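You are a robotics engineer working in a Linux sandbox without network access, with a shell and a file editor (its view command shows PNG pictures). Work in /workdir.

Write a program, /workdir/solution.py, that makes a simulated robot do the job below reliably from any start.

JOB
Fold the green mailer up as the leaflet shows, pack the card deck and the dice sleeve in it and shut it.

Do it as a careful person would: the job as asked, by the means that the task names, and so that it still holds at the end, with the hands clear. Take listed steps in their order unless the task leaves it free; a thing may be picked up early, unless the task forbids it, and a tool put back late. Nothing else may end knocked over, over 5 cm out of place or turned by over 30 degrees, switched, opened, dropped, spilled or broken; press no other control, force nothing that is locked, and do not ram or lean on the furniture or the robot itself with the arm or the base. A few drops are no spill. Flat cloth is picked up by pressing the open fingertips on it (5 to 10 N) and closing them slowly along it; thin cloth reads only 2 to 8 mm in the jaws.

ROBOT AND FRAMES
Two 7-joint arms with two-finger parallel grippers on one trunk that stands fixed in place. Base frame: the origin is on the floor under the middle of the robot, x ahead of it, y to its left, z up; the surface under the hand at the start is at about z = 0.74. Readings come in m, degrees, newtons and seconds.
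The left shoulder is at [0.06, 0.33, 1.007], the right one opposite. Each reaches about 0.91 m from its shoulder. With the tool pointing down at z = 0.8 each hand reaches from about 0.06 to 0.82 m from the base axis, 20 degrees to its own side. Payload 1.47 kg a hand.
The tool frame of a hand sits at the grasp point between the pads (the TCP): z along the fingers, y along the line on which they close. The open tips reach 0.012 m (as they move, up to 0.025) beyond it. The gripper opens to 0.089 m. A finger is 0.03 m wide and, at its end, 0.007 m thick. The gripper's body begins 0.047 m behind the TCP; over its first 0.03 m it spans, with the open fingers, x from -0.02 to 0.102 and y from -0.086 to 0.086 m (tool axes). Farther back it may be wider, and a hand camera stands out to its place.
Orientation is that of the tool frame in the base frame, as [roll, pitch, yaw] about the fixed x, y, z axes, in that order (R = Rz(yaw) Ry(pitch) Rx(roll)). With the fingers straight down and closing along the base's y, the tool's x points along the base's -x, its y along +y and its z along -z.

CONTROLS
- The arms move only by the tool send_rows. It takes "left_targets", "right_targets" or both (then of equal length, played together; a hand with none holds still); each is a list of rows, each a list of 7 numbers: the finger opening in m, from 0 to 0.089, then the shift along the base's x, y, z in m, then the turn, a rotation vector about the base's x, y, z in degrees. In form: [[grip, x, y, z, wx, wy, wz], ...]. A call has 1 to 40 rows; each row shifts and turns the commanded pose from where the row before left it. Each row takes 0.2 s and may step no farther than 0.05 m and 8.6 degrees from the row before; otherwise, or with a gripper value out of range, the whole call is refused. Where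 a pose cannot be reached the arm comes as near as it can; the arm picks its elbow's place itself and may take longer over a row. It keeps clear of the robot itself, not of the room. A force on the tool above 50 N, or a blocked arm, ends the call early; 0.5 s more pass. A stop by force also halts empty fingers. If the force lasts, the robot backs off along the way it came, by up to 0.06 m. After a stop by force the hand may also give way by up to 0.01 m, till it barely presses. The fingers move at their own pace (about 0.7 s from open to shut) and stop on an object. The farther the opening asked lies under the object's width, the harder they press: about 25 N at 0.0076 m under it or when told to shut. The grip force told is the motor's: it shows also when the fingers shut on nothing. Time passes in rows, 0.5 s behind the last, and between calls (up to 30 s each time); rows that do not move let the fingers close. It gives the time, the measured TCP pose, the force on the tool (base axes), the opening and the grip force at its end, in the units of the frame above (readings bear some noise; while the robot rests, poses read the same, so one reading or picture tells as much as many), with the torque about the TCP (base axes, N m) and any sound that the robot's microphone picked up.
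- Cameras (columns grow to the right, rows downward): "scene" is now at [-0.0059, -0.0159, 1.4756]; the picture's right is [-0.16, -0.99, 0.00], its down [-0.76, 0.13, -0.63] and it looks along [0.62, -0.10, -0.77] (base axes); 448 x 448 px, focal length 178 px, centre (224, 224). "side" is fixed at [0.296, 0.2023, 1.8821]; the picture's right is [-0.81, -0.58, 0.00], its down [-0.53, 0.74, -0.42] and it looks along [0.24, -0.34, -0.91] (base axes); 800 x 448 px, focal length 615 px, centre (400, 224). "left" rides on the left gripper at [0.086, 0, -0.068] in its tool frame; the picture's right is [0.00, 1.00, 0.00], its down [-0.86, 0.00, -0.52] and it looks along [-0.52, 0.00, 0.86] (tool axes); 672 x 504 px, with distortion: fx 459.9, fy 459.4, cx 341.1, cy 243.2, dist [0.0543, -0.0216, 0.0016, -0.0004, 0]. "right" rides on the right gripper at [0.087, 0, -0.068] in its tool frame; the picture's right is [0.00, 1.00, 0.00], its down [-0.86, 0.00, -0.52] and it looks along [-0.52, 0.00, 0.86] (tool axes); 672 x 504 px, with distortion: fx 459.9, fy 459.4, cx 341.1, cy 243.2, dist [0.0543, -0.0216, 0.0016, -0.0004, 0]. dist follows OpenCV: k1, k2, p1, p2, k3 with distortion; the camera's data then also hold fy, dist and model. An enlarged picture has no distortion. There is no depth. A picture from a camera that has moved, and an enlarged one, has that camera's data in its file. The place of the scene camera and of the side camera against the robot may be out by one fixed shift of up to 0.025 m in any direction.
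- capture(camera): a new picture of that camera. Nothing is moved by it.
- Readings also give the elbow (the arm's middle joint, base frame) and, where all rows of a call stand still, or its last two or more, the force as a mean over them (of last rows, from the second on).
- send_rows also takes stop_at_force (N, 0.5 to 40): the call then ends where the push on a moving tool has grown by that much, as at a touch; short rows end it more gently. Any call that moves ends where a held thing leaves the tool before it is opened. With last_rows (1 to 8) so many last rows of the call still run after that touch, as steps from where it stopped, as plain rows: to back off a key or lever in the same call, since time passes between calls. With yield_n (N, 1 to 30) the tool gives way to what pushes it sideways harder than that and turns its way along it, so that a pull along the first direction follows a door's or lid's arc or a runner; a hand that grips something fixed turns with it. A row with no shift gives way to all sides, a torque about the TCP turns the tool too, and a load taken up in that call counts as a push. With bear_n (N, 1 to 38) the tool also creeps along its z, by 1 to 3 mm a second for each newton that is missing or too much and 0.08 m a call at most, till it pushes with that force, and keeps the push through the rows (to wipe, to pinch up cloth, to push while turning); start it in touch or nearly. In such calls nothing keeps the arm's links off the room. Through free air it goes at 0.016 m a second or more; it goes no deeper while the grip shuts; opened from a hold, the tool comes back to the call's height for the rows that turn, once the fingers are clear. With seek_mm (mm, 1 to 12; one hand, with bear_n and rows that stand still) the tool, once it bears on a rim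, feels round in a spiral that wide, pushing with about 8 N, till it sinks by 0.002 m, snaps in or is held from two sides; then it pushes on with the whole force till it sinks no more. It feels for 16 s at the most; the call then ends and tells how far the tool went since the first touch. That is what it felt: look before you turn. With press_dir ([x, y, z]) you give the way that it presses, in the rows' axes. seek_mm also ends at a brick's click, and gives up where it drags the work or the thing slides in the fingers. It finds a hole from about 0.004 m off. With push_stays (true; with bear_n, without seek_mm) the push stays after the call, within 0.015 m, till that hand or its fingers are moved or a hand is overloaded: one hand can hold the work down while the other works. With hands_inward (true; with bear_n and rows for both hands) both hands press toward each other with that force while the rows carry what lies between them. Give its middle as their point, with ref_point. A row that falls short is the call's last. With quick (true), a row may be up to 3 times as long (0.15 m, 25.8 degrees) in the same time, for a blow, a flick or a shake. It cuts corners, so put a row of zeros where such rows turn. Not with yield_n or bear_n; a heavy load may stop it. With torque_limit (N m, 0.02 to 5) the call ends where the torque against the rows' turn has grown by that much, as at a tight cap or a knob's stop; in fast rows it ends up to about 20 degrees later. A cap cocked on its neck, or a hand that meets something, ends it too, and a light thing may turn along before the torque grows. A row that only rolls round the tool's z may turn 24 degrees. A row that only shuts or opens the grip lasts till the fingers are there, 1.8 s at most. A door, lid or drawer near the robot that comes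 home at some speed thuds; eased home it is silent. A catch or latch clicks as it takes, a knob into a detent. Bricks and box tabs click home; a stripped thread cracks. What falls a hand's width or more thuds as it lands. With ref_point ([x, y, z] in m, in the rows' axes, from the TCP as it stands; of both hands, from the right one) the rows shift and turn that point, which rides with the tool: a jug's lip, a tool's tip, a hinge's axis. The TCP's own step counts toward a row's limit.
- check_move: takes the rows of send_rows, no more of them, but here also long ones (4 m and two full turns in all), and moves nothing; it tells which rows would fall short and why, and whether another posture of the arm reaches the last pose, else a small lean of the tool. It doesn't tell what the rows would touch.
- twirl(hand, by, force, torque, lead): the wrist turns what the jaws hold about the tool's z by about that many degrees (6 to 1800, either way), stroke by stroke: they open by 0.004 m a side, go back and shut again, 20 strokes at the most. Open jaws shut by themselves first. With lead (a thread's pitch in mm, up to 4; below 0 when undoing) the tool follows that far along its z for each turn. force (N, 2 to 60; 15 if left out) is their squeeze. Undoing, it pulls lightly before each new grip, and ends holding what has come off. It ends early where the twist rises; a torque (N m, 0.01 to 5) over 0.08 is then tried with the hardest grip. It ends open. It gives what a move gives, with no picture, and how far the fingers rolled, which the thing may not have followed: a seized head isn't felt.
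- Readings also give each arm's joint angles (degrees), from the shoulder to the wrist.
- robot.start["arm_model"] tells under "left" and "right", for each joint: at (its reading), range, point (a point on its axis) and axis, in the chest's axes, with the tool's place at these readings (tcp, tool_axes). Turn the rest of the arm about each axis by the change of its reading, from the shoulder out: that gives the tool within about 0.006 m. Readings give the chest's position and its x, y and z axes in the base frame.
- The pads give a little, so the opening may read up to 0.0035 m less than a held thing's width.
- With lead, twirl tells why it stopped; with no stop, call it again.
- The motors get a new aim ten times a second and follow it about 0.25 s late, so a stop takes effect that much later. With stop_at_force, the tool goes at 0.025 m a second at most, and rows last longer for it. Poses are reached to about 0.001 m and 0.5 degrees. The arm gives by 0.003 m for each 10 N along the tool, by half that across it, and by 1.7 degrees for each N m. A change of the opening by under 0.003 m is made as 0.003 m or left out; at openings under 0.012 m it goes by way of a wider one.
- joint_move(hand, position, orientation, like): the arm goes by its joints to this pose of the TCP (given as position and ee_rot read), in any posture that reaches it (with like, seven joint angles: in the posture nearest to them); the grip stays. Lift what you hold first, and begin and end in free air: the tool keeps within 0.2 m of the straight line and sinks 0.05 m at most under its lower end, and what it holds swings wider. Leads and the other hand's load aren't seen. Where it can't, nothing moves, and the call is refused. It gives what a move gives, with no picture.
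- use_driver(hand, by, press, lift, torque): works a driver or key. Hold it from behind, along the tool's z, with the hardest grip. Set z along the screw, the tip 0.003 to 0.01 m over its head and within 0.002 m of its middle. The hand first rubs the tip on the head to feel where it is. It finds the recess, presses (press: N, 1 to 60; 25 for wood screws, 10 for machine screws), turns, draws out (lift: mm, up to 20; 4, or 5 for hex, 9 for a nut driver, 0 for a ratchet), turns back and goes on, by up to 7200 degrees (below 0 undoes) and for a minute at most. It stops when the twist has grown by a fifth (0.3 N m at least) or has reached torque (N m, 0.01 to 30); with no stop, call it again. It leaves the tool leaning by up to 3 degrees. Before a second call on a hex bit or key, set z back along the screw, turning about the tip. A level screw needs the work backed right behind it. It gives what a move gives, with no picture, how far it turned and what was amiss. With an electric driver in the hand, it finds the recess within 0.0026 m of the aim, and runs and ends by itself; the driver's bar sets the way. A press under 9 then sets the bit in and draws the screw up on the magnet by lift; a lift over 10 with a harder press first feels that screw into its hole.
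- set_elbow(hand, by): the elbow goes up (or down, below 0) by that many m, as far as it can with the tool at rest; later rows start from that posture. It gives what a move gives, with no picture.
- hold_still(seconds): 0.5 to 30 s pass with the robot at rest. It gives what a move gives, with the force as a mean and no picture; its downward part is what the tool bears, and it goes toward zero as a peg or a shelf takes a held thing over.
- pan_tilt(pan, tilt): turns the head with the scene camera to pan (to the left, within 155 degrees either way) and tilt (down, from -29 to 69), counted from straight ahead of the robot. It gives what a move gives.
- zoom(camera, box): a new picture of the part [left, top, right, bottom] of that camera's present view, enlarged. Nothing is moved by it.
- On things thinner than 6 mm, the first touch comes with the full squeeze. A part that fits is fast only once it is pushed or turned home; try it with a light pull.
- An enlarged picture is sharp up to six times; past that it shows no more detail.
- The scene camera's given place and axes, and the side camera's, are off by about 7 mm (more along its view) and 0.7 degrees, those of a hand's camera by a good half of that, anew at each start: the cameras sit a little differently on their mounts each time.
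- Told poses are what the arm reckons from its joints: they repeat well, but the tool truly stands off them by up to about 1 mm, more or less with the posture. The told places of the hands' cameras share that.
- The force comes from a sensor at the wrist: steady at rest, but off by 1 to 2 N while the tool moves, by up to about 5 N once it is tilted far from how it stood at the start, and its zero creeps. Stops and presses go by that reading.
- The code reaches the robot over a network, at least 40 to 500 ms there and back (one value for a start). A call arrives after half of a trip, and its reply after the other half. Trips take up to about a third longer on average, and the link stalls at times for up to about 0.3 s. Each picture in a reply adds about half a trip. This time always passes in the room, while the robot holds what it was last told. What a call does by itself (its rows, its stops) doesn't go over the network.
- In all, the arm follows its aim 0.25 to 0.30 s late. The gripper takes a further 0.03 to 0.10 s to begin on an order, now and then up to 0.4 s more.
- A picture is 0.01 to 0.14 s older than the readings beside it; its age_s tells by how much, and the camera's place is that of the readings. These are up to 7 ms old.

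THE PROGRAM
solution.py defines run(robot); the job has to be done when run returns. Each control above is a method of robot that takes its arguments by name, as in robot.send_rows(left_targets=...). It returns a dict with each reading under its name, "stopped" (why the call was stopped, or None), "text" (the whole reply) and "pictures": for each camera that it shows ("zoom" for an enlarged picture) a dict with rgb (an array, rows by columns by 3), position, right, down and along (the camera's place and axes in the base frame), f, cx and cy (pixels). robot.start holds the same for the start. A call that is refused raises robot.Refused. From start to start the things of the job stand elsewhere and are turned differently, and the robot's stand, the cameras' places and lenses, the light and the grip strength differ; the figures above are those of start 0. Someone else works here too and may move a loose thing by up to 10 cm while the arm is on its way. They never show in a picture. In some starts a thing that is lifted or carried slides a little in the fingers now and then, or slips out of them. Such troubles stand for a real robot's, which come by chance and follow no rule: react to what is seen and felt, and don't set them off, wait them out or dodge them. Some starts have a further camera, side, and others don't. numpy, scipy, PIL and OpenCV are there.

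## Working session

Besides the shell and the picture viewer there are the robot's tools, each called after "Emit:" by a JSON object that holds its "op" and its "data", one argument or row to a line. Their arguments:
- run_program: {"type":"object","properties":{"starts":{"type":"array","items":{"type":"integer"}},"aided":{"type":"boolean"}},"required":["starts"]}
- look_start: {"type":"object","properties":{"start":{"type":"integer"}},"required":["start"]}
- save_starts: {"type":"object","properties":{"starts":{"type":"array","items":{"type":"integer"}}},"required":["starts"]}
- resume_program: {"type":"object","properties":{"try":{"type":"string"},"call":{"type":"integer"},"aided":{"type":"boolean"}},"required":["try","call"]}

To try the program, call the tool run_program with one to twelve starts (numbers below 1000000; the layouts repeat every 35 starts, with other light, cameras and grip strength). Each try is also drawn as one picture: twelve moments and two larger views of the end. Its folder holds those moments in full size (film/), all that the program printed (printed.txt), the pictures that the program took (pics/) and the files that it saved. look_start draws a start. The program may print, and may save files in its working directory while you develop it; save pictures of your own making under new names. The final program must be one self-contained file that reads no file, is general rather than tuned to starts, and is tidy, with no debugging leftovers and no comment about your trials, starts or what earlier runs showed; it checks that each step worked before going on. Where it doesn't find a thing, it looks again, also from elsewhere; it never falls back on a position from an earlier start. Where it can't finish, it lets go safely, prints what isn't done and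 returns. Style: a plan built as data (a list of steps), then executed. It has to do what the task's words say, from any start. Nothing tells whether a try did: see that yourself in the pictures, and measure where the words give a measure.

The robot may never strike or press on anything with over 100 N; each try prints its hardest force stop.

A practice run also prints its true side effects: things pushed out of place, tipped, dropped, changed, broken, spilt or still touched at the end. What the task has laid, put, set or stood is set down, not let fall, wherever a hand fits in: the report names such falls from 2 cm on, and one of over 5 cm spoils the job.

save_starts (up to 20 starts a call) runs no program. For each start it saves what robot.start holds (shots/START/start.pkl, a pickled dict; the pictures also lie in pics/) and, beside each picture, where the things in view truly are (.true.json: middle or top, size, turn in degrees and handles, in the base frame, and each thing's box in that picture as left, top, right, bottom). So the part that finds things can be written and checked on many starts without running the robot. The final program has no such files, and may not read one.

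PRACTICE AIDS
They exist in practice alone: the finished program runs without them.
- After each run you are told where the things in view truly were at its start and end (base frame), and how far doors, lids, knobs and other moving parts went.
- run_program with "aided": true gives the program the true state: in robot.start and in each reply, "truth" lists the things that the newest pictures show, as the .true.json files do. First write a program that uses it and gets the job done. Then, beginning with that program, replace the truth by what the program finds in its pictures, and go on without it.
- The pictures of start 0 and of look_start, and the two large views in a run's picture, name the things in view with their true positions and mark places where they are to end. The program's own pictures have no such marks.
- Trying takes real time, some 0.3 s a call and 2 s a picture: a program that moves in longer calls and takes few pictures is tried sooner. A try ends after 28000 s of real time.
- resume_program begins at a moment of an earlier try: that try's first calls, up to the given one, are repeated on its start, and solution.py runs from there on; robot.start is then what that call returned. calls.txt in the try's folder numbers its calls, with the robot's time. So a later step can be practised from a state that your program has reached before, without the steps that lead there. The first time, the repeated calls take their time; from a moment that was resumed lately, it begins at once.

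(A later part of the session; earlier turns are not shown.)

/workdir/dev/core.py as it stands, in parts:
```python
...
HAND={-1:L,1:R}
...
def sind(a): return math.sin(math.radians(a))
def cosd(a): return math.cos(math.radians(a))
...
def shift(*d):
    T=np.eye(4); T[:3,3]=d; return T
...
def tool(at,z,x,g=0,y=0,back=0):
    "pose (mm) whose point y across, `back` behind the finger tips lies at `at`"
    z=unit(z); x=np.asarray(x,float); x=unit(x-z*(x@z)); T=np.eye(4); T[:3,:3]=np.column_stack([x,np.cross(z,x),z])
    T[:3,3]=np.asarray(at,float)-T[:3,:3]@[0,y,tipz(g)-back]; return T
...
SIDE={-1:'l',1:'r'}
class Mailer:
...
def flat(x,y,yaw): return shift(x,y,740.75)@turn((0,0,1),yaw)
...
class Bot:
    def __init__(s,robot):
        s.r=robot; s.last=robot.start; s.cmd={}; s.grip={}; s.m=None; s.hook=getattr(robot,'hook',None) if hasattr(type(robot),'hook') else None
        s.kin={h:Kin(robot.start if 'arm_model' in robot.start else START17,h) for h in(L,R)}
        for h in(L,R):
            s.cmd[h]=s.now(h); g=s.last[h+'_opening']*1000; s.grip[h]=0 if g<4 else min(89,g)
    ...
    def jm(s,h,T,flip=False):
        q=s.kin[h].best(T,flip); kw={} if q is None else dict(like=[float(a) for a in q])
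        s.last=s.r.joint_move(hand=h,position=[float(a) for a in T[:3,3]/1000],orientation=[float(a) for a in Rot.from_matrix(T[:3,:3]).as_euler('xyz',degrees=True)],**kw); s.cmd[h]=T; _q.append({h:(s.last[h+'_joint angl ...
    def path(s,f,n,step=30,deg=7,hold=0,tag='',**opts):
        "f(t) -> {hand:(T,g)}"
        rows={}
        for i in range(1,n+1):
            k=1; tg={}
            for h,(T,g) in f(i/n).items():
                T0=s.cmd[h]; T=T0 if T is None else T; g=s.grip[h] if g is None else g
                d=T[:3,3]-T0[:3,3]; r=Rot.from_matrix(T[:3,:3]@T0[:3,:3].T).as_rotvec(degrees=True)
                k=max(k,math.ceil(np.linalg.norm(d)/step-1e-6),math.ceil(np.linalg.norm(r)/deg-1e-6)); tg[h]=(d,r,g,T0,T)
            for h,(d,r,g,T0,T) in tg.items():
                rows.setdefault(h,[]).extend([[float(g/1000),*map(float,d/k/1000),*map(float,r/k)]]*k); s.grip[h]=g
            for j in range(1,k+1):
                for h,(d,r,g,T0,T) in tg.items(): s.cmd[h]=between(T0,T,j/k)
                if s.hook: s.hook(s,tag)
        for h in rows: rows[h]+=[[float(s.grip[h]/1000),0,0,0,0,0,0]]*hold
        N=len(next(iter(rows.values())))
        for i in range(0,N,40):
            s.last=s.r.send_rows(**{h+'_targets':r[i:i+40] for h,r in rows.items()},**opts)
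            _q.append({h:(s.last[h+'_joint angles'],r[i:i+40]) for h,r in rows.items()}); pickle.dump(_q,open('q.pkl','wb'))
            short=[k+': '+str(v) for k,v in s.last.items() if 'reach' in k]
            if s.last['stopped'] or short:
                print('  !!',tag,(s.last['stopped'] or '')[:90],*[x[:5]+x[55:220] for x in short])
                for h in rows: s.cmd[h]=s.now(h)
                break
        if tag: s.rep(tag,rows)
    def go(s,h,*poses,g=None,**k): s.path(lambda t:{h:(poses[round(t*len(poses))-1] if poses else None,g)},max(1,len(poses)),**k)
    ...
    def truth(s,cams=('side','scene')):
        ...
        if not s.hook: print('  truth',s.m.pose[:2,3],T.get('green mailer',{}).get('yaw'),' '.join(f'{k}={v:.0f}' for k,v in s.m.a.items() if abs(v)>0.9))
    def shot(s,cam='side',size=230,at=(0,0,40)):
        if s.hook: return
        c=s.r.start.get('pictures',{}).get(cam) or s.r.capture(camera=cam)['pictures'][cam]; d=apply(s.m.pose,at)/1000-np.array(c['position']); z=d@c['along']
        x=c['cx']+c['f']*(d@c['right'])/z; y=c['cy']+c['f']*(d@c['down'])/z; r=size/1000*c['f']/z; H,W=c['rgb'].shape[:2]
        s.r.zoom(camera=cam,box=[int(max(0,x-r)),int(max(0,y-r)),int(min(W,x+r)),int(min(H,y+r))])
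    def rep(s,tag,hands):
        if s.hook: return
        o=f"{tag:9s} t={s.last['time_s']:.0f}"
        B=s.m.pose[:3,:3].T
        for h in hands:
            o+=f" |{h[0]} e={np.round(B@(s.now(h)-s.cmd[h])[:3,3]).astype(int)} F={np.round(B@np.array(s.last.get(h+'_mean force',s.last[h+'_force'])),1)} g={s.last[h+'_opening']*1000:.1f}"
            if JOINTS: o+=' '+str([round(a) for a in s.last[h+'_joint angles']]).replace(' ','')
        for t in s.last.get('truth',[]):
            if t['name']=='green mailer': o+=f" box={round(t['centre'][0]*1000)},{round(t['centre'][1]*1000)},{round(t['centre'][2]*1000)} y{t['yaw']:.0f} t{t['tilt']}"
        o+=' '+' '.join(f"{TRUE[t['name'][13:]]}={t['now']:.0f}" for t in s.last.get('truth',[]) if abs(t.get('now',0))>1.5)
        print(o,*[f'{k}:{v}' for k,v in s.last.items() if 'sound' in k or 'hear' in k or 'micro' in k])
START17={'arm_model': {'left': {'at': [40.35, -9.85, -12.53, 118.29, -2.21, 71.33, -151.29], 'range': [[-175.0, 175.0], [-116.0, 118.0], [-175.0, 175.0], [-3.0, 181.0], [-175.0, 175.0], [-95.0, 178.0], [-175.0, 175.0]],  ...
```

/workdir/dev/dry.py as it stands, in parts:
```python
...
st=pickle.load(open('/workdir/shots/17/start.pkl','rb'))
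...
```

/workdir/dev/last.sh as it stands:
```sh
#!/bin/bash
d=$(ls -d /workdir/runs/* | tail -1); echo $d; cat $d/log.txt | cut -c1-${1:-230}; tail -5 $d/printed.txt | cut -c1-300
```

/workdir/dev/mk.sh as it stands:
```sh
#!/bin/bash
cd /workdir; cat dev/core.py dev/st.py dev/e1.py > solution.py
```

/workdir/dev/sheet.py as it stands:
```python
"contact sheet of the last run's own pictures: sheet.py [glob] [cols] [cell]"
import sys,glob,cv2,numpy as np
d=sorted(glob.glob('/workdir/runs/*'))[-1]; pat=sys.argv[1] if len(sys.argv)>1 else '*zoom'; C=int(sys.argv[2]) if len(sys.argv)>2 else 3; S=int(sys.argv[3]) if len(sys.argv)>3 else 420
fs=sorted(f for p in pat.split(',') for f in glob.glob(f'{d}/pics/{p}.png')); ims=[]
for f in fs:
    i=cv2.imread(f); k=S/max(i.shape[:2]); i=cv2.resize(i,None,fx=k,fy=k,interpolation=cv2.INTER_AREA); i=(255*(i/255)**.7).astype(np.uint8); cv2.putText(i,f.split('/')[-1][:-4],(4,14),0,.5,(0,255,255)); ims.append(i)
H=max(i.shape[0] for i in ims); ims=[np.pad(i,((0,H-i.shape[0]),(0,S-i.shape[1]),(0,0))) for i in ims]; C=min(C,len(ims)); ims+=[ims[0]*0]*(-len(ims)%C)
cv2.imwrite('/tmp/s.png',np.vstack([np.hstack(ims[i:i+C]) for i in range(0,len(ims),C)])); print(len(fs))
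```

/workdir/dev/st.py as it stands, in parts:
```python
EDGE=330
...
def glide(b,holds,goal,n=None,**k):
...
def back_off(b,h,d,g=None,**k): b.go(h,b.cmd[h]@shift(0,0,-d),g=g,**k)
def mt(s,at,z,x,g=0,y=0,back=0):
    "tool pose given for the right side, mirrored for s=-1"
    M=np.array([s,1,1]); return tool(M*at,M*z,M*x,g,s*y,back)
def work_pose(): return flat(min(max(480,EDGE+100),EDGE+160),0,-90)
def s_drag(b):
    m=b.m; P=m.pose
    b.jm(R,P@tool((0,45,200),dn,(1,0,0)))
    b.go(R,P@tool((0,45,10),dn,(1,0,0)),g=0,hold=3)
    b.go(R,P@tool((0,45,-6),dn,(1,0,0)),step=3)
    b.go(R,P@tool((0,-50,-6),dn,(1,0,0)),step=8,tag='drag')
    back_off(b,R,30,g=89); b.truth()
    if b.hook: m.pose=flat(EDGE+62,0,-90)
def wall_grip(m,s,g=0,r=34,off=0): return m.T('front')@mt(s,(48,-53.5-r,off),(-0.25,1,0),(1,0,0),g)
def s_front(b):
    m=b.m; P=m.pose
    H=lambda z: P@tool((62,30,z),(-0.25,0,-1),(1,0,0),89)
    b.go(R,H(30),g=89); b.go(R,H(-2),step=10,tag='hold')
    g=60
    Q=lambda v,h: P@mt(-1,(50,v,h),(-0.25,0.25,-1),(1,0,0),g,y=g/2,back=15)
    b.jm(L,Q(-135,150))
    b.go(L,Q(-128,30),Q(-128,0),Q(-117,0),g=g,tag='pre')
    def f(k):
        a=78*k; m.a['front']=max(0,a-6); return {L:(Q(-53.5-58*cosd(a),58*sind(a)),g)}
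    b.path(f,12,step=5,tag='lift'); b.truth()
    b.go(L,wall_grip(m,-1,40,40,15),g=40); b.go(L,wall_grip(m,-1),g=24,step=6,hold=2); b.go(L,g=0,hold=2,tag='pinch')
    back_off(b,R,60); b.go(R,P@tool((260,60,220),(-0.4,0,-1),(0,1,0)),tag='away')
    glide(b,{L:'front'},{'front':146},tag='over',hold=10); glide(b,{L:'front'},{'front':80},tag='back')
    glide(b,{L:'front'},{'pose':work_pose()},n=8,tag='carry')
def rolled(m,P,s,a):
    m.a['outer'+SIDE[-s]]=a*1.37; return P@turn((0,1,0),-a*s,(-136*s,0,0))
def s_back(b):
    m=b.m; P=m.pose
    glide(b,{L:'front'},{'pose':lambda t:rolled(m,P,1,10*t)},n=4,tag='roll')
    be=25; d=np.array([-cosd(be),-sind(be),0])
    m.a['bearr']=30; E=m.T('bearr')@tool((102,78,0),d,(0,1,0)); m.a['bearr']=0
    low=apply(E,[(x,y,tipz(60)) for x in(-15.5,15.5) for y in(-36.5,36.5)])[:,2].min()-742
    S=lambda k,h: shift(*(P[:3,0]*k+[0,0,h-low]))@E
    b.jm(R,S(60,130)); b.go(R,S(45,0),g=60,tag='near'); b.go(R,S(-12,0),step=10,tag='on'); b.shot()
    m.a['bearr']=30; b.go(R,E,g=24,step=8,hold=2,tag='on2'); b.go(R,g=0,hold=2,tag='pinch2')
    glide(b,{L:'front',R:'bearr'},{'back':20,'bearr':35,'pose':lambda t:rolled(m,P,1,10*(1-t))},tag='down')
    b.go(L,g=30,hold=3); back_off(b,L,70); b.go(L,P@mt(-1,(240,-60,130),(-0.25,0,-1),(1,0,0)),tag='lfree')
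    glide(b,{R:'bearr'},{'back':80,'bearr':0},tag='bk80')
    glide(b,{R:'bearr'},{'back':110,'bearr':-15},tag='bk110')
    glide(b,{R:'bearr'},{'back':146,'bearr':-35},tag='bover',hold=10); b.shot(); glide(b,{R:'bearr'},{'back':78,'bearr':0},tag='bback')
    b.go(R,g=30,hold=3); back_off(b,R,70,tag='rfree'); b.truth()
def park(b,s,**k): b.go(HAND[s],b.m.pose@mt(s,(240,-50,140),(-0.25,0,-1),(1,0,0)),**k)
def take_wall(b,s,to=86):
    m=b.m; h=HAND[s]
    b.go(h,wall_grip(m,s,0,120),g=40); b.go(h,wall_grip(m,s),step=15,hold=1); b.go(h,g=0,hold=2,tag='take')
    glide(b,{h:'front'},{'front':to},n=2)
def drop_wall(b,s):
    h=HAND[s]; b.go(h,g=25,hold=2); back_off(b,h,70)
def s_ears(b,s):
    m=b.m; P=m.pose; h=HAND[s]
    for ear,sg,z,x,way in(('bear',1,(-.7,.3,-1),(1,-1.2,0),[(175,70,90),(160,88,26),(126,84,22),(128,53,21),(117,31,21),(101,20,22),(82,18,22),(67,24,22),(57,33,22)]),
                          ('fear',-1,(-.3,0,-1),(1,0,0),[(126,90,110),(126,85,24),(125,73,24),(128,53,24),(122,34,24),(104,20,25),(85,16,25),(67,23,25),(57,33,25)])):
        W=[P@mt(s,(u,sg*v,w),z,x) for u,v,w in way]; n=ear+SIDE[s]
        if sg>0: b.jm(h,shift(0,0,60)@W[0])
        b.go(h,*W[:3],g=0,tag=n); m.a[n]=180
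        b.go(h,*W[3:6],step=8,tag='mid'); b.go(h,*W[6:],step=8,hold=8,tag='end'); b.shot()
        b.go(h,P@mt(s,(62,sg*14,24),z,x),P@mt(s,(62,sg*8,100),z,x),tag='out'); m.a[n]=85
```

View /workdir/runs/016_start17/film.png

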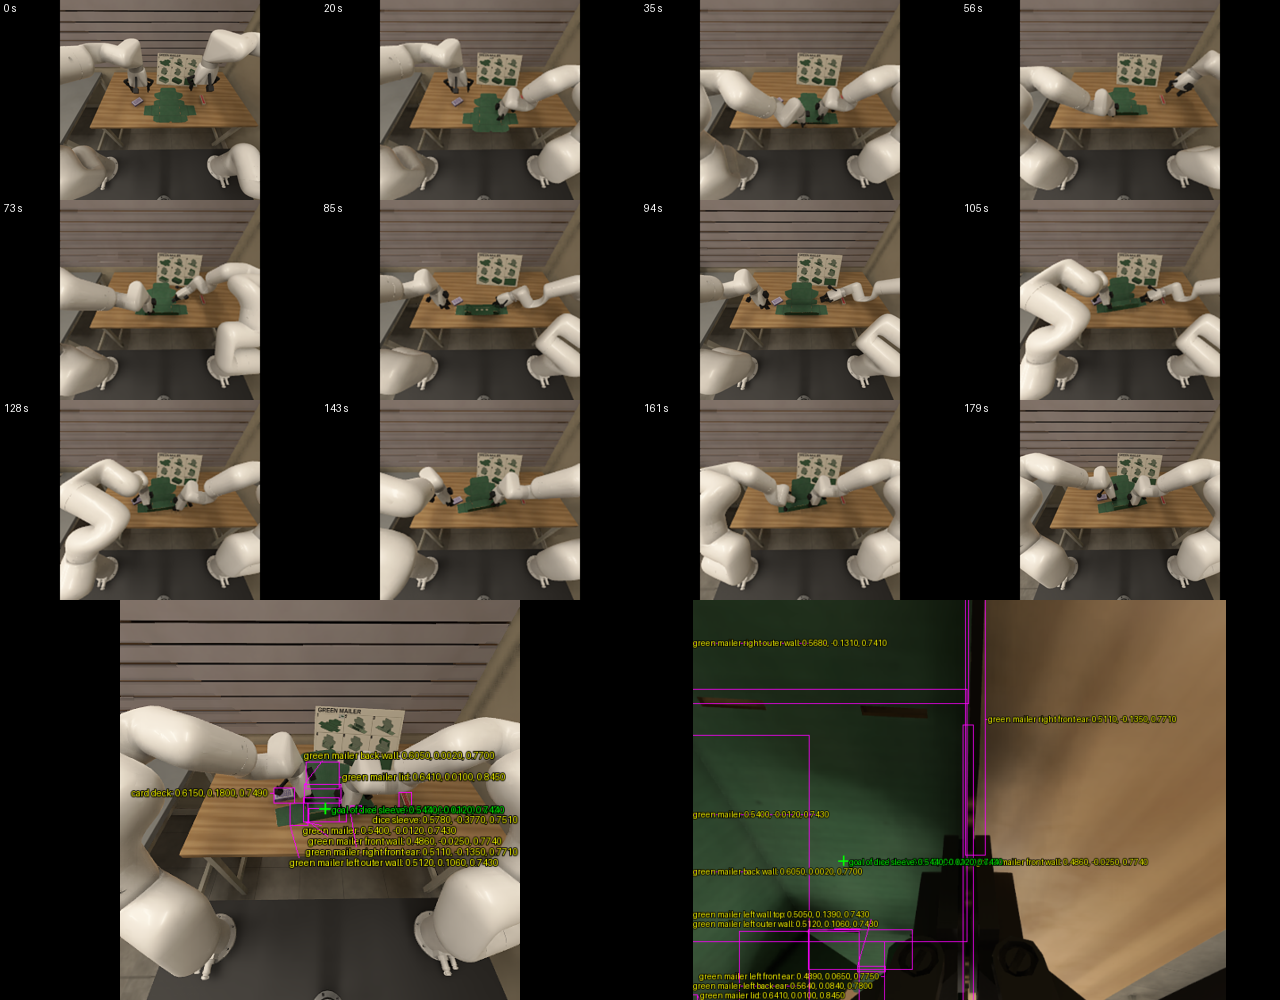

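```bash
cd /workdir; cat >> dev/st.py <<'EOF'
THINGS={'deck':('card deck',-1,59,19,90),'dice':('dice sleeve',1,26,22,0)}
def over(p,az,z,g): return tool((p[0],p[1],740+z),dn,(cosd(az),sind(az),0),g)
def s_clear(b):
    for key,(name,s,w,hgt,da) in THINGS.items():
        t=b.things[name] if not b.hook else dict(centre=[.55,-s*.25],yaw=20); h=HAND[s]; p=np.array(t['centre'])*1000; az=(t['yaw']+da+90)%180-90
        b.jm(h,over(p,az,130,89)); b.go(h,over(p,az,4,w),g=min(89,w+40),hold=1); b.go(h,g=w-5,hold=2,tag='grip')
        q=(work_pose()[0,3]+40,-s*400)
        b.go(h,over(p,az,60,w),over(q,0,60,w),over(q,0,12,w)); b.go(h,over(q,0,4,w),step=4,tag='put'); b.go(h,g=min(89,w+30),hold=2); b.go(h,over(q,0,160,w))
EOF
cat > dev/e1.py <<'EOF'
def run(robot):
    b=Bot(robot); b.truth()
    if b.hook: b.m=Mailer(flat(EDGE+144,-71,-90))
    s_clear(b); s_drag(b); s_front(b); s_back(b)
    take_wall(b,-1); s_ears(b,1); b.truth()
    b.go(R,wall_grip(b.m,1,0,140)@shift(30,0,0)); drop_wall(b,-1); park(b,-1)
    take_wall(b,1); s_ears(b,-1); b.truth(); b.shot()
EOF
python3 - <<'EOF'
p='/workdir/dev/st.py'; s=open(p).read()
s=s.replace("{'back':146,'bearr':-35},tag='bover',hold=10); b.shot(); glide(b,{R:'bearr'},{'back':78,'bearr':0},tag='bback')","{'back':158,'bearr':-45},tag='bover',hold=10); b.truth(); glide(b,{R:'bearr'},{'back':85,'bearr':0},tag='bback')")
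s=s.replace("step=10,tag='on'); b.shot()","step=10,tag='on')").replace("hold=8,tag='end'); b.shot()","hold=8,tag='end')")
s=s.replace("hold=10); b.truth(); glide","hold=10); glide")
open(p,'w').write(s)
p='/workdir/dev/core.py'; s=open(p).read()
s=s.replace("            _q.append({h:(s.last[h+'_joint angles'],r[i:i+40]) for h,r in rows.items()}); pickle.dump(_q,open('q.pkl','wb'))\n","            s.n+=1\n").replace("; _q.append({h:(s.last[h+'_joint angles'],None)})","; s.n+=1")
s=s.replace("s.r=robot;","s.r=robot; s.n=0;").replace("""o=f"{tag:9s} t={s.last['time_s']:.0f}\"""","""o=f"{tag:7s} t={s.last['time_s']:.0f}\"""")
s=s.replace("if abs(t.get('now',0))>1.5)","if abs(t.get('now',0))>2.5)")
open(p,'w').write(s)
EOF
dev/mk.sh; python3 dev/dry.py 330 | sed 's/|.*//' | grep -v 'pad./table=-5'
```

```text
3 grip l:pad-/table=3 
5 put l:pad-/table=3 
10 grip r:pad-/table=4 
12 put r:pad-/table=4 
35 near r:pad+/table=2 
36 on r:pad+/table=2 r:cam/wingr=2 
45 bover r:J7lim=1 
46 bback r:J7lim=3 
54 bearr r:bak/bearr=3 r:knu/wingr=4 r:bod/wingr=1 
56 end r:sbx/wingr=3 
58 fearr r:bak/fearr=2 
71 bearl l:bak/bearl=3 l:knu/wingl=4 l:bod/wingl=1 
73 end l:sbx/wingl=3 
75 fearl l:bak/fearl=2 
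```

Emit:
{"op": "run_program", "data": {
  "starts": [17],
  "aided": true
}}

```text
start 17: the program ran to its end; ended at 194 s after 91 calls; force stops 0; side effects: mo box front is still touched; picture: runs/017_start17/film.png
truly, at the start (base frame, m): green mailer middle [0.474, -0.071, 0.741], turned -90.0 degrees; card deck middle [0.562, 0.214, 0.749], turned 42.0 degrees; green mailer inside top [0.478, -0.071, 0.742], turned -90.0 degrees; dice sleeve middle [0.578, -0.377, 0.751], turned 0.0 degrees; green mailer left inner wall middle [0.475, 0.117, 0.741], turned to 0.0 degrees (shut 90.0, open 0.0); green mailer left wall top middle [0.475, 0.084, 0.741], turned to 0.0 degrees (shut 90.0, open 0.0); green mailer left outer wall middle [0.475, 0.051, 0.741], turned to -0.0 degrees (shut 90.0, open 0.0); green mailer left front ear middle [0.392, 0.041, 0.741], turned to -0.0 degrees (shut 90.0, open 0.0); green mailer left back ear middle [0.557, 0.041, 0.741], turned to 0.0 degrees (shut 90.0, open 0.0); green mailer right front ear middle [0.391, -0.182, 0.741], turned to -0.0 degrees (shut 90.0, open 0.0); green mailer right wall top middle [0.473, -0.226, 0.741], turned to 0.0 degrees (shut 90.0, open 0.0); green mailer right outer wall middle [0.473, -0.193, 0.741], turned to -0.0 degrees (shut 90.0, open 0.0); green mailer right inner wall middle [0.473, -0.259, 0.741], turned to 0.0 degrees (shut 90.0, open 0.0); green mailer front wall middle [0.39, -0.071, 0.741], turned to 0.0 degrees (shut 90.0, open 0.0); green mailer right back ear middle [0.556, -0.183, 0.741], turned to 0.0 degrees (shut 90.0, open 0.0); green mailer left lid wing middle [0.643, 0.034, 0.741], turned to 0.0 degrees (shut 90.0, open 0.0)
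truly, at the end (base frame, m): green mailer middle [0.505, 0.009, 0.741], turned -103.0 degrees; card deck middle [0.52, 0.4, 0.749], turned 90.0 degrees; green mailer inside top [0.509, 0.008, 0.742], turned -103.0 degrees; dice sleeve middle [0.52, -0.401, 0.751], turned 0.0 degrees; green mailer right front ear middle [0.454, -0.07, 0.772], turned to 90.0 degrees (shut 90.0, open 0.0); green mailer front wall middle [0.451, 0.021, 0.772], turned to 85.5 degrees (shut 90.0, open 0.0); green mailer left front ear middle [0.493, 0.101, 0.772], turned to 92.2 degrees (shut 90.0, open 0.0); green mailer left back ear middle [0.567, 0.088, 0.777], turned to 84.2 degrees (shut 90.0, open 0.0); green mailer right outer wall middle [0.478, -0.11, 0.741], turned to 0.1 degrees (shut 90.0, open 0.0); green mailer right back ear middle [0.526, -0.089, 0.777], turned to 85.2 degrees (shut 90.0, open 0.0); green mailer left lid wing middle [0.62, 0.091, 0.849], turned to 1.2 degrees (shut 90.0, open 0.0); green mailer lid middle [0.597, -0.012, 0.848], turned to 0.1 degrees (shut 90.0, open 0.0); green mailer right wall top middle [0.471, -0.142, 0.741], turned to 0.2 degrees (shut 90.0, open 0.0); green mailer left outer wall middle [0.533, 0.128, 0.741], turned to 0.1 degrees (shut 90.0, open 0.0); green mailer back wall middle [0.568, -0.006, 0.77], turned to 69.5 degrees (shut 90.0, open 0.0); green mailer left wall top middle [0.54, 0.16, 0.741], turned to 0.4 degrees (shut 90.0, open 0.0)
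truly, parts that move: green mailer left inner wall turns from 90 (shut) to 0 (open) degrees: 0 at the start, 0 to 1.9 on the way, 0.3 at the end; green mailer left wall top turns from 90 (shut) to 0 (open) degrees: 0 at the start, 0 to 5.5 on the way, 0.4 at the end; green mailer left outer wall turns from 90 (shut) to 0 (open) degrees: -0 at the start, -0 to 2.1 on the way, 0.1 at the end; green mailer left front ear turns from 90 (shut) to 0 (open) degrees: -0 at the start, -9 to 168.2 on the way, 92.2 at the end; green mailer left back ear turns from 90 (shut) to 0 (open) degrees: 0 at the start, -5 to 153.3 on the way, 84.2 at the end; green mailer right front ear turns from 90 (shut) to 0 (open) degrees: -0 at the start, -9.1 to 163.6 on the way, 90 at the end; green mailer right wall top turns from 90 (shut) to 0 (open) degrees: 0 at the start, 0 to 4.7 on the way, 0.2 at the end; green mailer right outer wall turns from 90 (shut) to 0 (open) degrees: -0 at the start, -0 to 2.1 on the way, 0.1 at the end
```

```bash
cd /workdir; dev/last.sh | sed -n '2,6p;22,60p'; python3 dev/sheet.py '*zoom' 1 700
```

```text
  truth [474. -71.] -90.0 
grip    t=8 |l e=[0 0 0] F=[ 0.2 -0.   0.2] g=59.3 box=474,-71,741 y-90 t0 
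put     t=12 |l e=[0 0 0] F=[ 0.3  0.1 -0.2] g=59.3 box=474,-71,741 y-90 t0 
grip    t=23 |r e=[0 0 0] F=[-0.   0.1 -0.2] g=25.5 box=474,-71,741 y-90 t0 
put     t=27 |r e=[0 0 0] F=[0.1 0.2 0.2] g=25.5 box=474,-71,741 y-90 t0 
pinch2  t=91 |r e=[0 0 0] F=[-0.6 -0.5 -0.5] g=1.9 box=480,3,764 y-90 t9 bearr=31 front=81 topl=5
down    t=93 |l e=[0 1 1] F=[ 0.1 -0.5  2.8] g=1.9 |r e=[1 0 0] F=[-0.2 -0.7  0.6] g=1.9 box=481,0,741 y-90 t0 bearr=35 front=80 back=20
lfree   t=98 |l e=[-1  0  0] F=[ 0.2 -0.1 -0.1] g=30.0 box=481,0,741 y-90 t0 bearr=35 back=20 front=80
bk80    t=101 |r e=[0 0 0] F=[-0.6 -0.2  0.7] g=1.9 box=480,0,741 y-89 t0 back=80 front=80
bk110   t=103 |r e=[1 0 0] F=[-0.  -0.5  0. ] g=1.9 box=479,0,741 y-89 t0 bearr=-14 back=110 front=80
bover   t=109 |r e=[0 0 2] F=[-0.8  0.3  4.7] g=1.9 box=460,-8,741 y-80 t0 bearr=-40 back=149 front=80
bback   t=112 |r e=[0 2 3] F=[-0.6  1.8  5.7] g=1.9 box=483,1,756 y-90 t6 topr=5 back=86 front=80
rfree   t=116 |r e=[0 0 0] F=[-0.4 -0.3 -0.3] g=30.0 box=504,9,741 y-103 t0 bearr=-12 back=80
  truth [504.   9.] -103.0 front=80 back=80 lid=1 fearl=-1 fearr=-1 bearr=-12 topr=1
take    t=123 |l e=[-1  0  1] F=[ 0.1 -0.   0.2] g=1.9 box=505,10,741 y-103 t0 front=80 bearr=-12 back=80 bearl=-5
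bearr   t=132 |r e=[ 0  0 -1] F=[ 0.3  0.4 -0.1] g=0.0 box=504,8,741 y-103 t0 bearr=-4 front=86 back=81 bearl=-5
mid     t=135 |r e=[0 0 0] F=[ 0.9  0.6 -0.2] g=0.0 box=504,9,741 y-103 t0 bearr=88 front=86 back=92 bearl=-5
end     t=139 |r e=[0 0 0] F=[ 0.3 -0.1  0. ] g=0.0 box=504,9,741 y-103 t0 bearr=156 front=86 back=67
out     t=141 |r e=[0 1 0] F=[-0.1  0.2 -0.3] g=0.0 box=504,9,741 y-103 t0 front=86 bearr=85 back=67 bearl=-5
fearr   t=144 |r e=[ 0  1 -1] F=[ 0.  -0.1 -0.1] g=0.0 box=504,9,741 y-103 t0 front=86 bearr=85 back=67 bearl=-5
mid     t=147 |r e=[ 0  1 -1] F=[ 1.  -0.3 -0.4] g=0.0 box=504,9,741 y-103 t0 fearr=90 front=86 bearr=85 back=67 bearl=-5
end     t=151 |r e=[0 1 0] F=[ 0.4  0.6 -0.2] g=0.0 box=504,9,741 y-103 t0 fearr=164 front=86 bearr=85 back=67 bearl=-5
out     t=153 |r e=[ 0  1 -1] F=[ 0.3  0.2 -0.5] g=0.0 box=504,9,741 y-103 t0 front=86 fearr=90 bearr=85 back=67 bearl=-5
  truth [504.   9.] -103.0 front=86 back=67 fearl=-1 bearl=-5 fearr=90 bearr=85
take    t=166 |r e=[0 0 0] F=[ 0.3 -0.1 -0. ] g=1.9 box=505,9,741 y-103 t0 fearr=90 front=86 bearr=85 back=66
bearl   t=172 |l e=[0 0 1] F=[-0.7 -0.3  0. ] g=0.0 box=505,9,741 y-103 t0 bearl=7 fearr=90 front=86 bearr=85 back=74
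mid     t=175 |l e=[-1 -1  0] F=[-0.9  0.3 -0.2] g=0.0 box=505,9,741 y-103 t0 bearl=86 fearr=90 front=86 bearr=85 back=92
end     t=179 |l e=[-1 -1  1] F=[-0.4 -0.6  0.3] g=0.0 box=506,9,741 y-103 t0 bearl=153 fearr=90 front=85 back=70 bearr=85
out     t=181 |l e=[-1  0  0] F=[-0.1 -0.4  0. ] g=0.0 box=505,9,741 y-103 t0 fearr=90 front=85 bearl=84 bearr=85 back=70
fearl   t=185 |l e=[ 0  0 -1] F=[-0.4  0.1  0. ] g=0.0 box=505,9,741 y-103 t0 fearr=90 front=86 bearr=85 bearl=84 back=70
mid     t=187 |l e=[ 1  0 -1] F=[-1.2 -0.3  0. ] g=0.0 box=505,8,741 y-103 t0 fearl=92 fearr=90 front=86 bearl=84 bearr=85 back=70
end     t=191 |l e=[ 1  0 -1] F=[-0.5  0.6 -0.2] g=0.0 box=505,9,741 y-103 t0 fearl=168 fearr=90 front=86 bearl=84 bearr=85 back=70
out     t=193 |l e=[ 1 -1 -1] F=[-0.3 -0.3 -0.1] g=0.0 box=505,9,741 y-103 t0 fearr=90 front=86 fearl=92 bearl=84 bearr=85 back=70
  truth [505.   9.] -103.0 front=86 back=70 fearl=92 bearl=84 wingl=1 fearr=90 bearr=85
1
```

```bash
cd /workdir
python3 - <<'EOF'
p='/workdir/dev/st.py'; s=open(p).read()
s=s.replace("{'back':158,'bearr':-45}","{'back':146,'bearr':-35}").replace("{'back':85,'bearr':0},tag='bback'","{'back':79,'bearr':0},tag='bback'")
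s+='''def s_side(b,s):
    m=b.m; P=m.pose; h=HAND[s]; o=HAND[-s]; n=SIDE[s]
    A=lambda u,z,lam,g=0: (P@mt(s,(u,0,z),(-sind(lam),0,-cosd(lam)),(0,-1,0),g,y=g/2),g)
    def run(*W,**k): b.path(lambda t:{h:W[round(t*len(W))-1]},len(W),**k)
    b.jm(h,A(245,130,45)[0])
    glide(b,{o:'front'},{'pose':lambda t:rolled(m,P,s,7*t)},n=3,tag='roll')
    run(A(240,8,45),A(205,8,45),step=15,tag='scoop')
    run(A(198,25,45),step=8); m.a['outer'+n]=20
    glide(b,{o:'front'},{'pose':lambda t:rolled(m,P,s,7*(1-t))},n=3,tag='unroll'); m.a['outer'+n]=90
    run(A(180,50,45),A(160,66,42),step=8,tag='up1')
    run(A(130,76,36),A(112,76,32),step=8,tag='up2'); b.cap(o)
    run(A(96,74,30),step=8,tag='up3'); m.a['top'+n]=m.a['inner'+n]=45
    run(A(96,74,30,42),A(80,68,30,42),step=6,tag='in1'); b.cap(o)
    run(A(57,65,30,42),step=6,tag='in2'); b.cap(o); m.a['top'+n]=m.a['inner'+n]=70
    run(A(53,45,18,42),step=6,tag='dn1'); b.cap(o)
    run(A(51,28,8,42),step=6,tag='dn2')
    run(A(50,12,0,42),step=6,tag='dn3'); b.cap(o); m.a['top'+n]=m.a['inner'+n]=90
    run(*[A(91.5-g,12,0,g) for g in(36,30,24,18)],hold=1,tag='sq1')
    run(*[A(91.5-g,12,0,g) for g in(13,9)],hold=1,tag='sq2')
    run(A(91.5-6,12,0,3),hold=3,tag='sq3'); b.cap(o)
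    b.go(h,g=20,hold=3,tag='open'); back_off(b,h,100,tag='off'); b.cap(o); b.truth()
'''
open(p,'w').write(s)
p='/workdir/dev/core.py'; s=open(p).read()
s=s.replace("    def shot(s,","""    def cap(s,cam):
        if not s.hook: s.r.capture(camera=cam)
    def shot(s,""")
s=s.replace("""*[f'{k}:{v}' for k,v in s.last.items() if 'sound' in k or 'hear' in k or 'micro' in k])""","""*[l for l in s.last.get('text','').splitlines() if any(w in l.lower() for w in('sound','click','thud','heard'))])""")
open(p,'w').write(s)
EOF
cat > dev/e1.py <<'EOF'
def run(robot):
    b=Bot(robot); b.m=Mailer(work_pose()); b.m.a.update(front=86,back=70,fearl=90,fearr=90,bearl=85,bearr=85); b.truth()
    if b.hook: b.jm(R,wall_grip(b.m,1)); b.grip[R]=0
    s_side(b,-1)
EOF
dev/mk.sh; python3 dev/dry.py 330 | sed 's/|.*//' | grep -v 'pad./table=-5'; tail -3 runs/017_start17/calls.txt
```

```text
4 scoop l:pad+/table=4 
5  l:bak/innerl=0 
6 unroll l:bak/innerl=3 
12 dn1 l:J7lim=1 
13 dn2 l:J7lim=1 
14 dn3 l:J7lim=1 l:knu/outerl=3 
15 sq1 l:J7lim=2 l:knu/outerl=3 
16 sq2 l:J7lim=3 l:knu/outerl=3 
17 sq3 l:J7lim=3 l:ink/outerl=2 l:knu/outerl=-0 l:ink/topl=4 l:knu/topl=3 l:knu/innerl=2 
19 off l:J7lim=2 
89 193.2 s capture
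90 193.6 s capture
91 194.0 s zoom
```

Emit:
{"op": "resume_program", "data": {
  "try": "017_start17",
  "call": 91,
  "aided": true
}}

```text
start 17: the program ran to its end; ended at 241 s after 29 calls; force stops 0; side effects: mo box front is still touched; mo box left inner is still touched; picture: runs/018_start17/film.png
truly, at the start (base frame, m): green mailer middle [0.474, -0.071, 0.741], turned -90.0 degrees; card deck middle [0.562, 0.214, 0.749], turned 42.0 degrees; green mailer inside top [0.478, -0.071, 0.742], turned -90.0 degrees; dice sleeve middle [0.578, -0.377, 0.751], turned 0.0 degrees; green mailer left inner wall middle [0.475, 0.117, 0.741], turned to 0.0 degrees (shut 90.0, open 0.0); green mailer left wall top middle [0.475, 0.084, 0.741], turned to 0.0 degrees (shut 90.0, open 0.0); green mailer left outer wall middle [0.475, 0.051, 0.741], turned to -0.0 degrees (shut 90.0, open 0.0); green mailer left front ear middle [0.392, 0.041, 0.741], turned to -0.0 degrees (shut 90.0, open 0.0); green mailer left back ear middle [0.557, 0.041, 0.741], turned to 0.0 degrees (shut 90.0, open 0.0); green mailer right front ear middle [0.391, -0.182, 0.741], turned to -0.0 degrees (shut 90.0, open 0.0); green mailer right wall top middle [0.473, -0.226, 0.741], turned to 0.0 degrees (shut 90.0, open 0.0); green mailer right outer wall middle [0.473, -0.193, 0.741], turned to -0.0 degrees (shut 90.0, open 0.0); green mailer right inner wall middle [0.473, -0.259, 0.741], turned to 0.0 degrees (shut 90.0, open 0.0); green mailer front wall middle [0.39, -0.071, 0.741], turned to 0.0 degrees (shut 90.0, open 0.0); green mailer right back ear middle [0.556, -0.183, 0.741], turned to 0.0 degrees (shut 90.0, open 0.0); green mailer left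 lid wing middle [0.643, 0.034, 0.741], turned to 0.0 degrees (shut 90.0, open 0.0)
truly, at the end (base frame, m): green mailer middle [0.505, 0.008, 0.741], turned -103.0 degrees; card deck middle [0.52, 0.4, 0.749], turned 90.0 degrees; green mailer inside top [0.509, 0.007, 0.742], turned -103.0 degrees; dice sleeve middle [0.52, -0.401, 0.751], turned 0.0 degrees; green mailer left wall top middle [0.527, 0.103, 0.805], turned to 34.6 degrees (shut 90.0, open 0.0); green mailer left inner wall middle [0.52, 0.072, 0.81], turned to 56.4 degrees (shut 90.0, open 0.0); green mailer right front ear middle [0.454, -0.071, 0.772], turned to 89.7 degrees (shut 90.0, open 0.0); green mailer front wall middle [0.451, 0.021, 0.772], turned to 85.7 degrees (shut 90.0, open 0.0); green mailer left outer wall middle [0.526, 0.1, 0.772], turned to 82.9 degrees (shut 90.0, open 0.0); green mailer left front ear middle [0.493, 0.1, 0.772], turned to 94.7 degrees (shut 90.0, open 0.0); green mailer left back ear middle [0.569, 0.086, 0.778], turned to 86.1 degrees (shut 90.0, open 0.0); green mailer left lid wing middle [0.63, 0.088, 0.845], turned to 1.2 degrees (shut 90.0, open 0.0); green mailer right outer wall middle [0.477, -0.111, 0.741], turned to 0.4 degrees (shut 90.0, open 0.0); green mailer right back ear middle [0.529, -0.09, 0.778], turned to 85.2 degrees (shut 90.0, open 0.0); green mailer back wall middle [0.57, -0.007, 0.769], turned to 64.1 degrees (shut 90.0, open 0.0); green mailer right wall top middle [0.47, -0.143, 0.742], turned to 0.5 degrees (shut 90.0, open 0.0)
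truly, parts that move: green mailer left inner wall turns from 90 (shut) to 0 (open) degrees: 0 at the start, 0 to 95.1 on the way, 56.4 at the end; green mailer left wall top turns from 90 (shut) to 0 (open) degrees: 0 at the start, 0 to 66 on the way, 34.6 at the end; green mailer left outer wall turns from 90 (shut) to 0 (open) degrees: -0 at the start, -0 to 102 on the way, 82.9 at the end; green mailer left front ear turns from 90 (shut) to 0 (open) degrees: -0 at the start, -9 to 167.3 on the way, 94.7 at the end; green mailer left back ear turns from 90 (shut) to 0 (open) degrees: 0 at the start, -5 to 154.5 on the way, 86.1 at the end; green mailer right front ear turns from 90 (shut) to 0 (open) degrees: -0 at the start, -9.1 to 163 on the way, 89.7 at the end; green mailer right wall top turns from 90 (shut) to 0 (open) degrees: 0 at the start, 0 to 4.7 on the way, 0.5 at the end; green mailer right outer wall turns from 90 (shut) to 0 (open) degrees: -0 at the start, -0 to 5.8 on the way, 0.4 at the end
```

```bash
cd /workdir; dev/last.sh | sed 's/F=\[/F[/; s/  */ /g'; python3 dev/sheet.py '*_right' 4 400
```

```text
/workdir/runs/018_start17
 truth [505. 8.] -103.0 front=85 back=69 fearl=92 bearl=85 wingl=1 fearr=90 bearr=85
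roll t=197 |r e=[0 0 1] F[ 0.1 0.2 -0.3] g=1.9 box=504,7,756 y-103 t7 fearr=90 front=83 outerr=6 bearr=85 back=69 fearl=92
scoop t=200 |l e=[ 0 0 -1] F[-0.8 -0.1 -0.7] g=0.0 box=504,8,756 y-103 t7 fearr=90 front=83 outerr=6 bearr=85 back=69 fearl=92 bearl=85
unroll t=202 |r e=[0 0 0] F[0.8 0.3 0. ] g=1.9 box=505,8,741 y-103 t0 innerl=7 fearr=90 front=86 topl=8 outerl=17 bearr=85 fearl=92 bearl=85 back=69
up1 t=205 |l e=[ 0 0 -1] F[-1.8 0.1 -0.7] g=0.0 box=505,9,741 y-103 t0 innerl=7 fearr=90 topl=8 front=86 outerl=46 bearl=85 fearl=92 bearr=85 back=69
up2 t=207 |l e=[-1 0 -1] F[-1.5 0.1 -0.8] g=0.0 box=505,9,741 y-103 t0 innerl=4 topl=5 fearr=90 front=85 outerl=79 fearl=92 bearl=85 bearr=85 back=69
up3 t=209 |l e=[0 0 0] F[-1.3 -0.1 -0.3] g=0.0 box=505,8,741 y-103 t0 innerl=4 topl=5 fearr=90 front=86 outerl=90 fearl=92 bearl=90 bearr=85 back=69
in1 t=211 |l e=[-2 1 1] F[-3.2 0.7 2.7] g=41.4 box=505,7,741 y-103 t0 topl=14 innerl=8 fearr=90 outerl=98 front=85 bearl=113 fearl=160 bearr=85 back=69
in2 t=213 |l e=[-2 1 1] F[-2.9 1.7 3. ] g=44.1 box=506,7,742 y-103 t1 topl=40 innerl=8 outerl=102 fearr=90 front=84 bearl=121 fearl=164 bearr=85 back=69
dn1 t=216 |l e=[0 2 4] F[-0.7 -0.3 7.3] g=47.5 box=507,8,741 y-103 t0 topl=66 innerl=13 outerl=94 fearl=130 fearr=90 bearl=104 front=85 back=65 bearr=85
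dn2 t=218 |l e=[-2 1 3] F[-2.7 -0. 6.9] g=48.6 box=506,7,741 y-104 t0 topl=56 innerl=51 outerl=92 fearl=108 bearl=98 fearr=90 front=85 back=65 bearr=85
dn3 t=220 |l e=[-3 2 3] F[-3.6 -0.6 8.3] g=49.0 box=506,7,741 y-104 t0 outerl=92 innerl=59 topl=54 fearl=114 bearl=98 fearr=90 front=86 back=65 bearr=85
sq1 t=223 |l e=[2 1 1] F[1.1 0.2 4.4] g=44.5 box=505,9,741 y-103 t0 outerl=88 innerl=85 topl=48 fearl=95 bearl=89 fearr=90 front=86 back=64 bearr=85
sq2 t=224 |l e=[5 0 1] F[ 4.9 -0.4 5. ] g=42.6 box=506,9,742 y-103 t0 outerl=89 innerl=91 topl=45 fearl=95 bearl=89 fearr=90 front=86 back=64 bearr=85
sq3 t=231 |l e=[5 0 1] F[ 4.4 -0.6 5.1] g=42.2 box=506,10,742 y-103 t0 outerl=89 innerl=95 topl=42 fearl=95 bearl=89 fearr=90 front=86 back=64 bearr=85
open t=238 |l e=[6 0 1] F[0.7 0.3 0.6] g=42.2 box=505,9,741 y-103 t0 outerl=89 innerl=95 topl=41 fearl=95 bearl=89 fearr=90 front=86 back=64 bearr=85
 !! off stopped in row 3 (left hand): the held thing left the tool; the commanded pose is now the 
off t=240 |l e=[0 0 0] F[-0.8 0.6 1. ] g=33.1 box=505,8,741 y-103 t0 topl=35 innerl=56 fearr=90 front=86 outerl=83 fearl=95 bearl=86 bearr=85 back=64
 truth [505. 8.] -103.0 front=86 back=64 fearl=95 bearl=86 outerl=83 topl=35 innerl=56 wingl=1 fearr=90 bearr=85
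7
```

View /tmp/s.png

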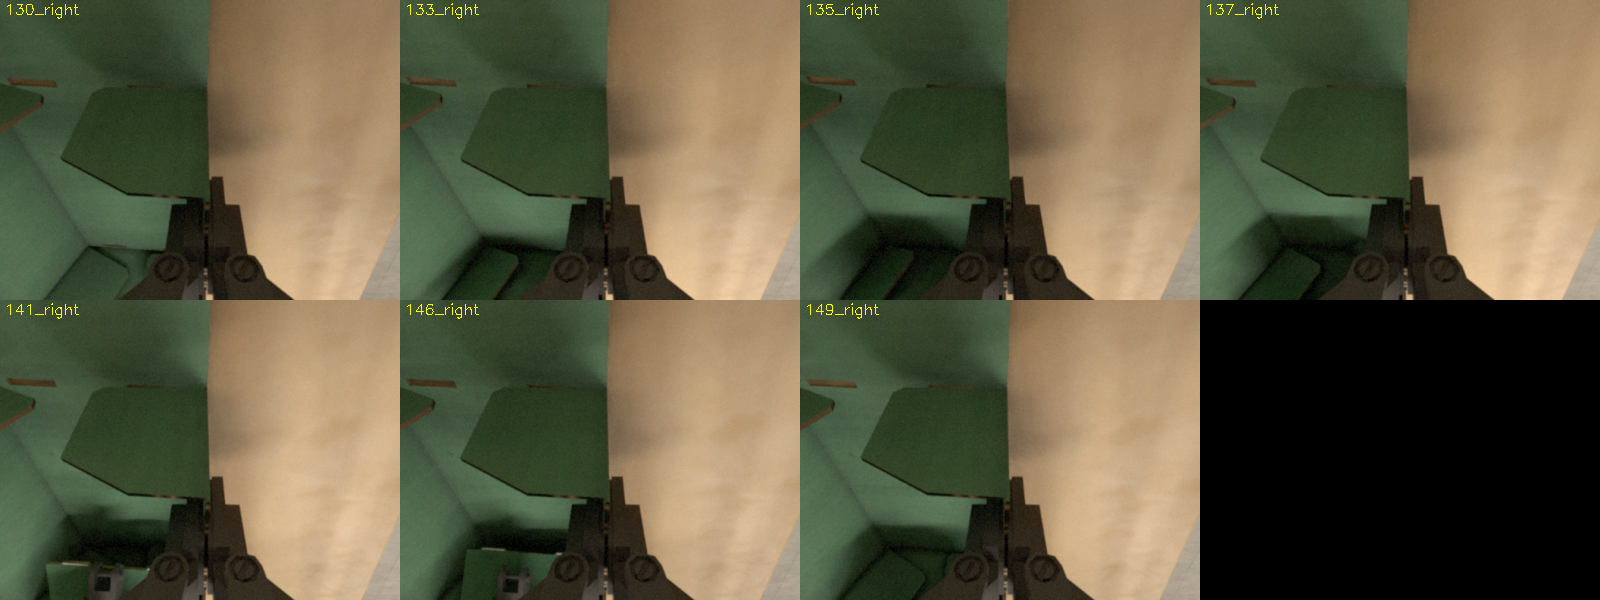

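```bash
cd /workdir; python3 - <<'EOF'
p='/workdir/dev/st.py'; s=open(p).read()
a=s.index("    run(A(180,50,45)")
s=s[:a]+'''    run(A(180,50,45),A(160,70,42),A(130,86,38),A(100,92,36),step=8,tag='up')
    m.a['top'+n]=m.a['inner'+n]=30
    run(A(100,92,36,47),A(76,92,36,47),step=6,tag='in0')
    def arc(f,lam):
        u=88-40*sind(f); z=62+40*cosd(f); return A(u,z,lam,(92-u)/cosd(lam))
    for f,lam in((60,36),(90,24),(110,14),(135,0),(155,0),(170,0)):
        m.a['top'+n]=m.a['inner'+n]=f/2
        run(arc(f,lam),step=4,tag=f'a{f}')
    run(A(86,22,0,5),hold=3,tag='sq'); b.shot(size=150)
    run(A(88,22,0,0),hold=3,tag='sq0')
    b.go(h,g=20,hold=3,tag='open'); back_off(b,h,100,tag='off'); b.shot(size=150); b.cap(h); b.truth()
'''
open(p,'w').write(s)
EOF
dev/mk.sh; tail -3 runs/018_start17/calls.txt;  sed -n '88,94p' runs/018_start17/calls.txt
```

```text
118 239.8 s capture
119 240.2 s capture
120 240.7 s capture
88 191.0 s send_rows
89 191.3 s capture
90 191.8 s capture
91 192.1 s zoom
92 192.5 s capture
93 193.0 s capture
94 195.2 s joint_move
```

Emit:
{"op": "resume_program", "data": {
  "try": "017_start17",
  "call": 91,
  "aided": true
}}

```text
start 17: the program ran to its end; ended at 230 s after 26 calls; force stops 0; side effects: mo box front is still touched; mo box left inner is still touched; picture: runs/019_start17/film.png
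truly, at the start (base frame, m): green mailer middle [0.474, -0.071, 0.741], turned -90.0 degrees; card deck middle [0.562, 0.214, 0.749], turned 42.0 degrees; green mailer inside top [0.478, -0.071, 0.742], turned -90.0 degrees; dice sleeve middle [0.578, -0.377, 0.751], turned 0.0 degrees; green mailer left inner wall middle [0.475, 0.117, 0.741], turned to 0.0 degrees (shut 90.0, open 0.0); green mailer left wall top middle [0.475, 0.084, 0.741], turned to 0.0 degrees (shut 90.0, open 0.0); green mailer left outer wall middle [0.475, 0.051, 0.741], turned to -0.0 degrees (shut 90.0, open 0.0); green mailer left front ear middle [0.392, 0.041, 0.741], turned to -0.0 degrees (shut 90.0, open 0.0); green mailer left back ear middle [0.557, 0.041, 0.741], turned to 0.0 degrees (shut 90.0, open 0.0); green mailer right front ear middle [0.391, -0.182, 0.741], turned to -0.0 degrees (shut 90.0, open 0.0); green mailer right wall top middle [0.473, -0.226, 0.741], turned to 0.0 degrees (shut 90.0, open 0.0); green mailer right outer wall middle [0.473, -0.193, 0.741], turned to -0.0 degrees (shut 90.0, open 0.0); green mailer right inner wall middle [0.473, -0.259, 0.741], turned to 0.0 degrees (shut 90.0, open 0.0); green mailer front wall middle [0.39, -0.071, 0.741], turned to 0.0 degrees (shut 90.0, open 0.0); green mailer right back ear middle [0.556, -0.183, 0.741], turned to 0.0 degrees (shut 90.0, open 0.0); green mailer left lid wing middle [0.643, 0.034, 0.741], turned to 0.0 degrees (shut 90.0, open 0.0)
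truly, at the end (base frame, m): green mailer middle [0.512, 0.035, 0.778], turned -99.0 degrees; card deck middle [0.52, 0.4, 0.749], turned 90.0 degrees; green mailer inside top [0.515, 0.034, 0.779], turned -99.0 degrees; dice sleeve middle [0.52, -0.401, 0.751], turned 0.0 degrees; green mailer left wall top middle [0.521, 0.09, 0.874], turned to 28.7 degrees (shut 90.0, open 0.0); green mailer left inner wall middle [0.519, 0.078, 0.847], turned to 107.6 degrees (shut 90.0, open 0.0); green mailer left outer wall middle [0.523, 0.104, 0.844], turned to 89.3 degrees (shut 90.0, open 0.0); green mailer right front ear middle [0.463, -0.052, 0.771], turned to 89.4 degrees (shut 90.0, open 0.0); green mailer left back ear middle [0.565, 0.093, 0.847], turned to 89.1 degrees (shut 90.0, open 0.0); green mailer front wall middle [0.453, 0.032, 0.806], turned to 83.5 degrees (shut 90.0, open 0.0); green mailer left front ear middle [0.49, 0.107, 0.843], turned to 89.7 degrees (shut 90.0, open 0.0); green mailer left lid wing middle [0.616, 0.071, 0.919], turned to 1.2 degrees (shut 90.0, open 0.0); green mailer right outer wall middle [0.493, -0.078, 0.741], turned to 24.3 degrees (shut 90.0, open 0.0); green mailer right back ear middle [0.538, -0.068, 0.774], turned to 84.9 degrees (shut 90.0, open 0.0); green mailer right wall top middle [0.487, -0.11, 0.741], turned to 0.7 degrees (shut 90.0, open 0.0); green mailer back wall middle [0.574, 0.013, 0.804], turned to 67.7 degrees (shut 90.0, open 0.0)
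truly, parts that move: green mailer left inner wall turns from 90 (shut) to 0 (open) degrees: 0 at the start, 0 to 126.4 on the way, 107.6 at the end; green mailer left wall top turns from 90 (shut) to 0 (open) degrees: 0 at the start, 0 to 57.4 on the way, 28.7 at the end; green mailer left outer wall turns from 90 (shut) to 0 (open) degrees: -0 at the start, -0 to 92.2 on the way, 89.3 at the end; green mailer left front ear turns from 90 (shut) to 0 (open) degrees: -0 at the start, -0 to 117.3 on the way, 89.7 at the end; green mailer left back ear turns from 90 (shut) to 0 (open) degrees: 0 at the start, 0 to 100.2 on the way, 89.1 at the end; green mailer right front ear turns from 90 (shut) to 0 (open) degrees: -0 at the start, -0 to 89.8 on the way, 89.4 at the end; green mailer right wall top turns from 90 (shut) to 0 (open) degrees: 0 at the start, 0 to 0.7 on the way, 0.7 at the end; green mailer right outer wall turns from 90 (shut) to 0 (open) degrees: -0 at the start, -0 to 25.4 on the way, 24.3 at the end
```

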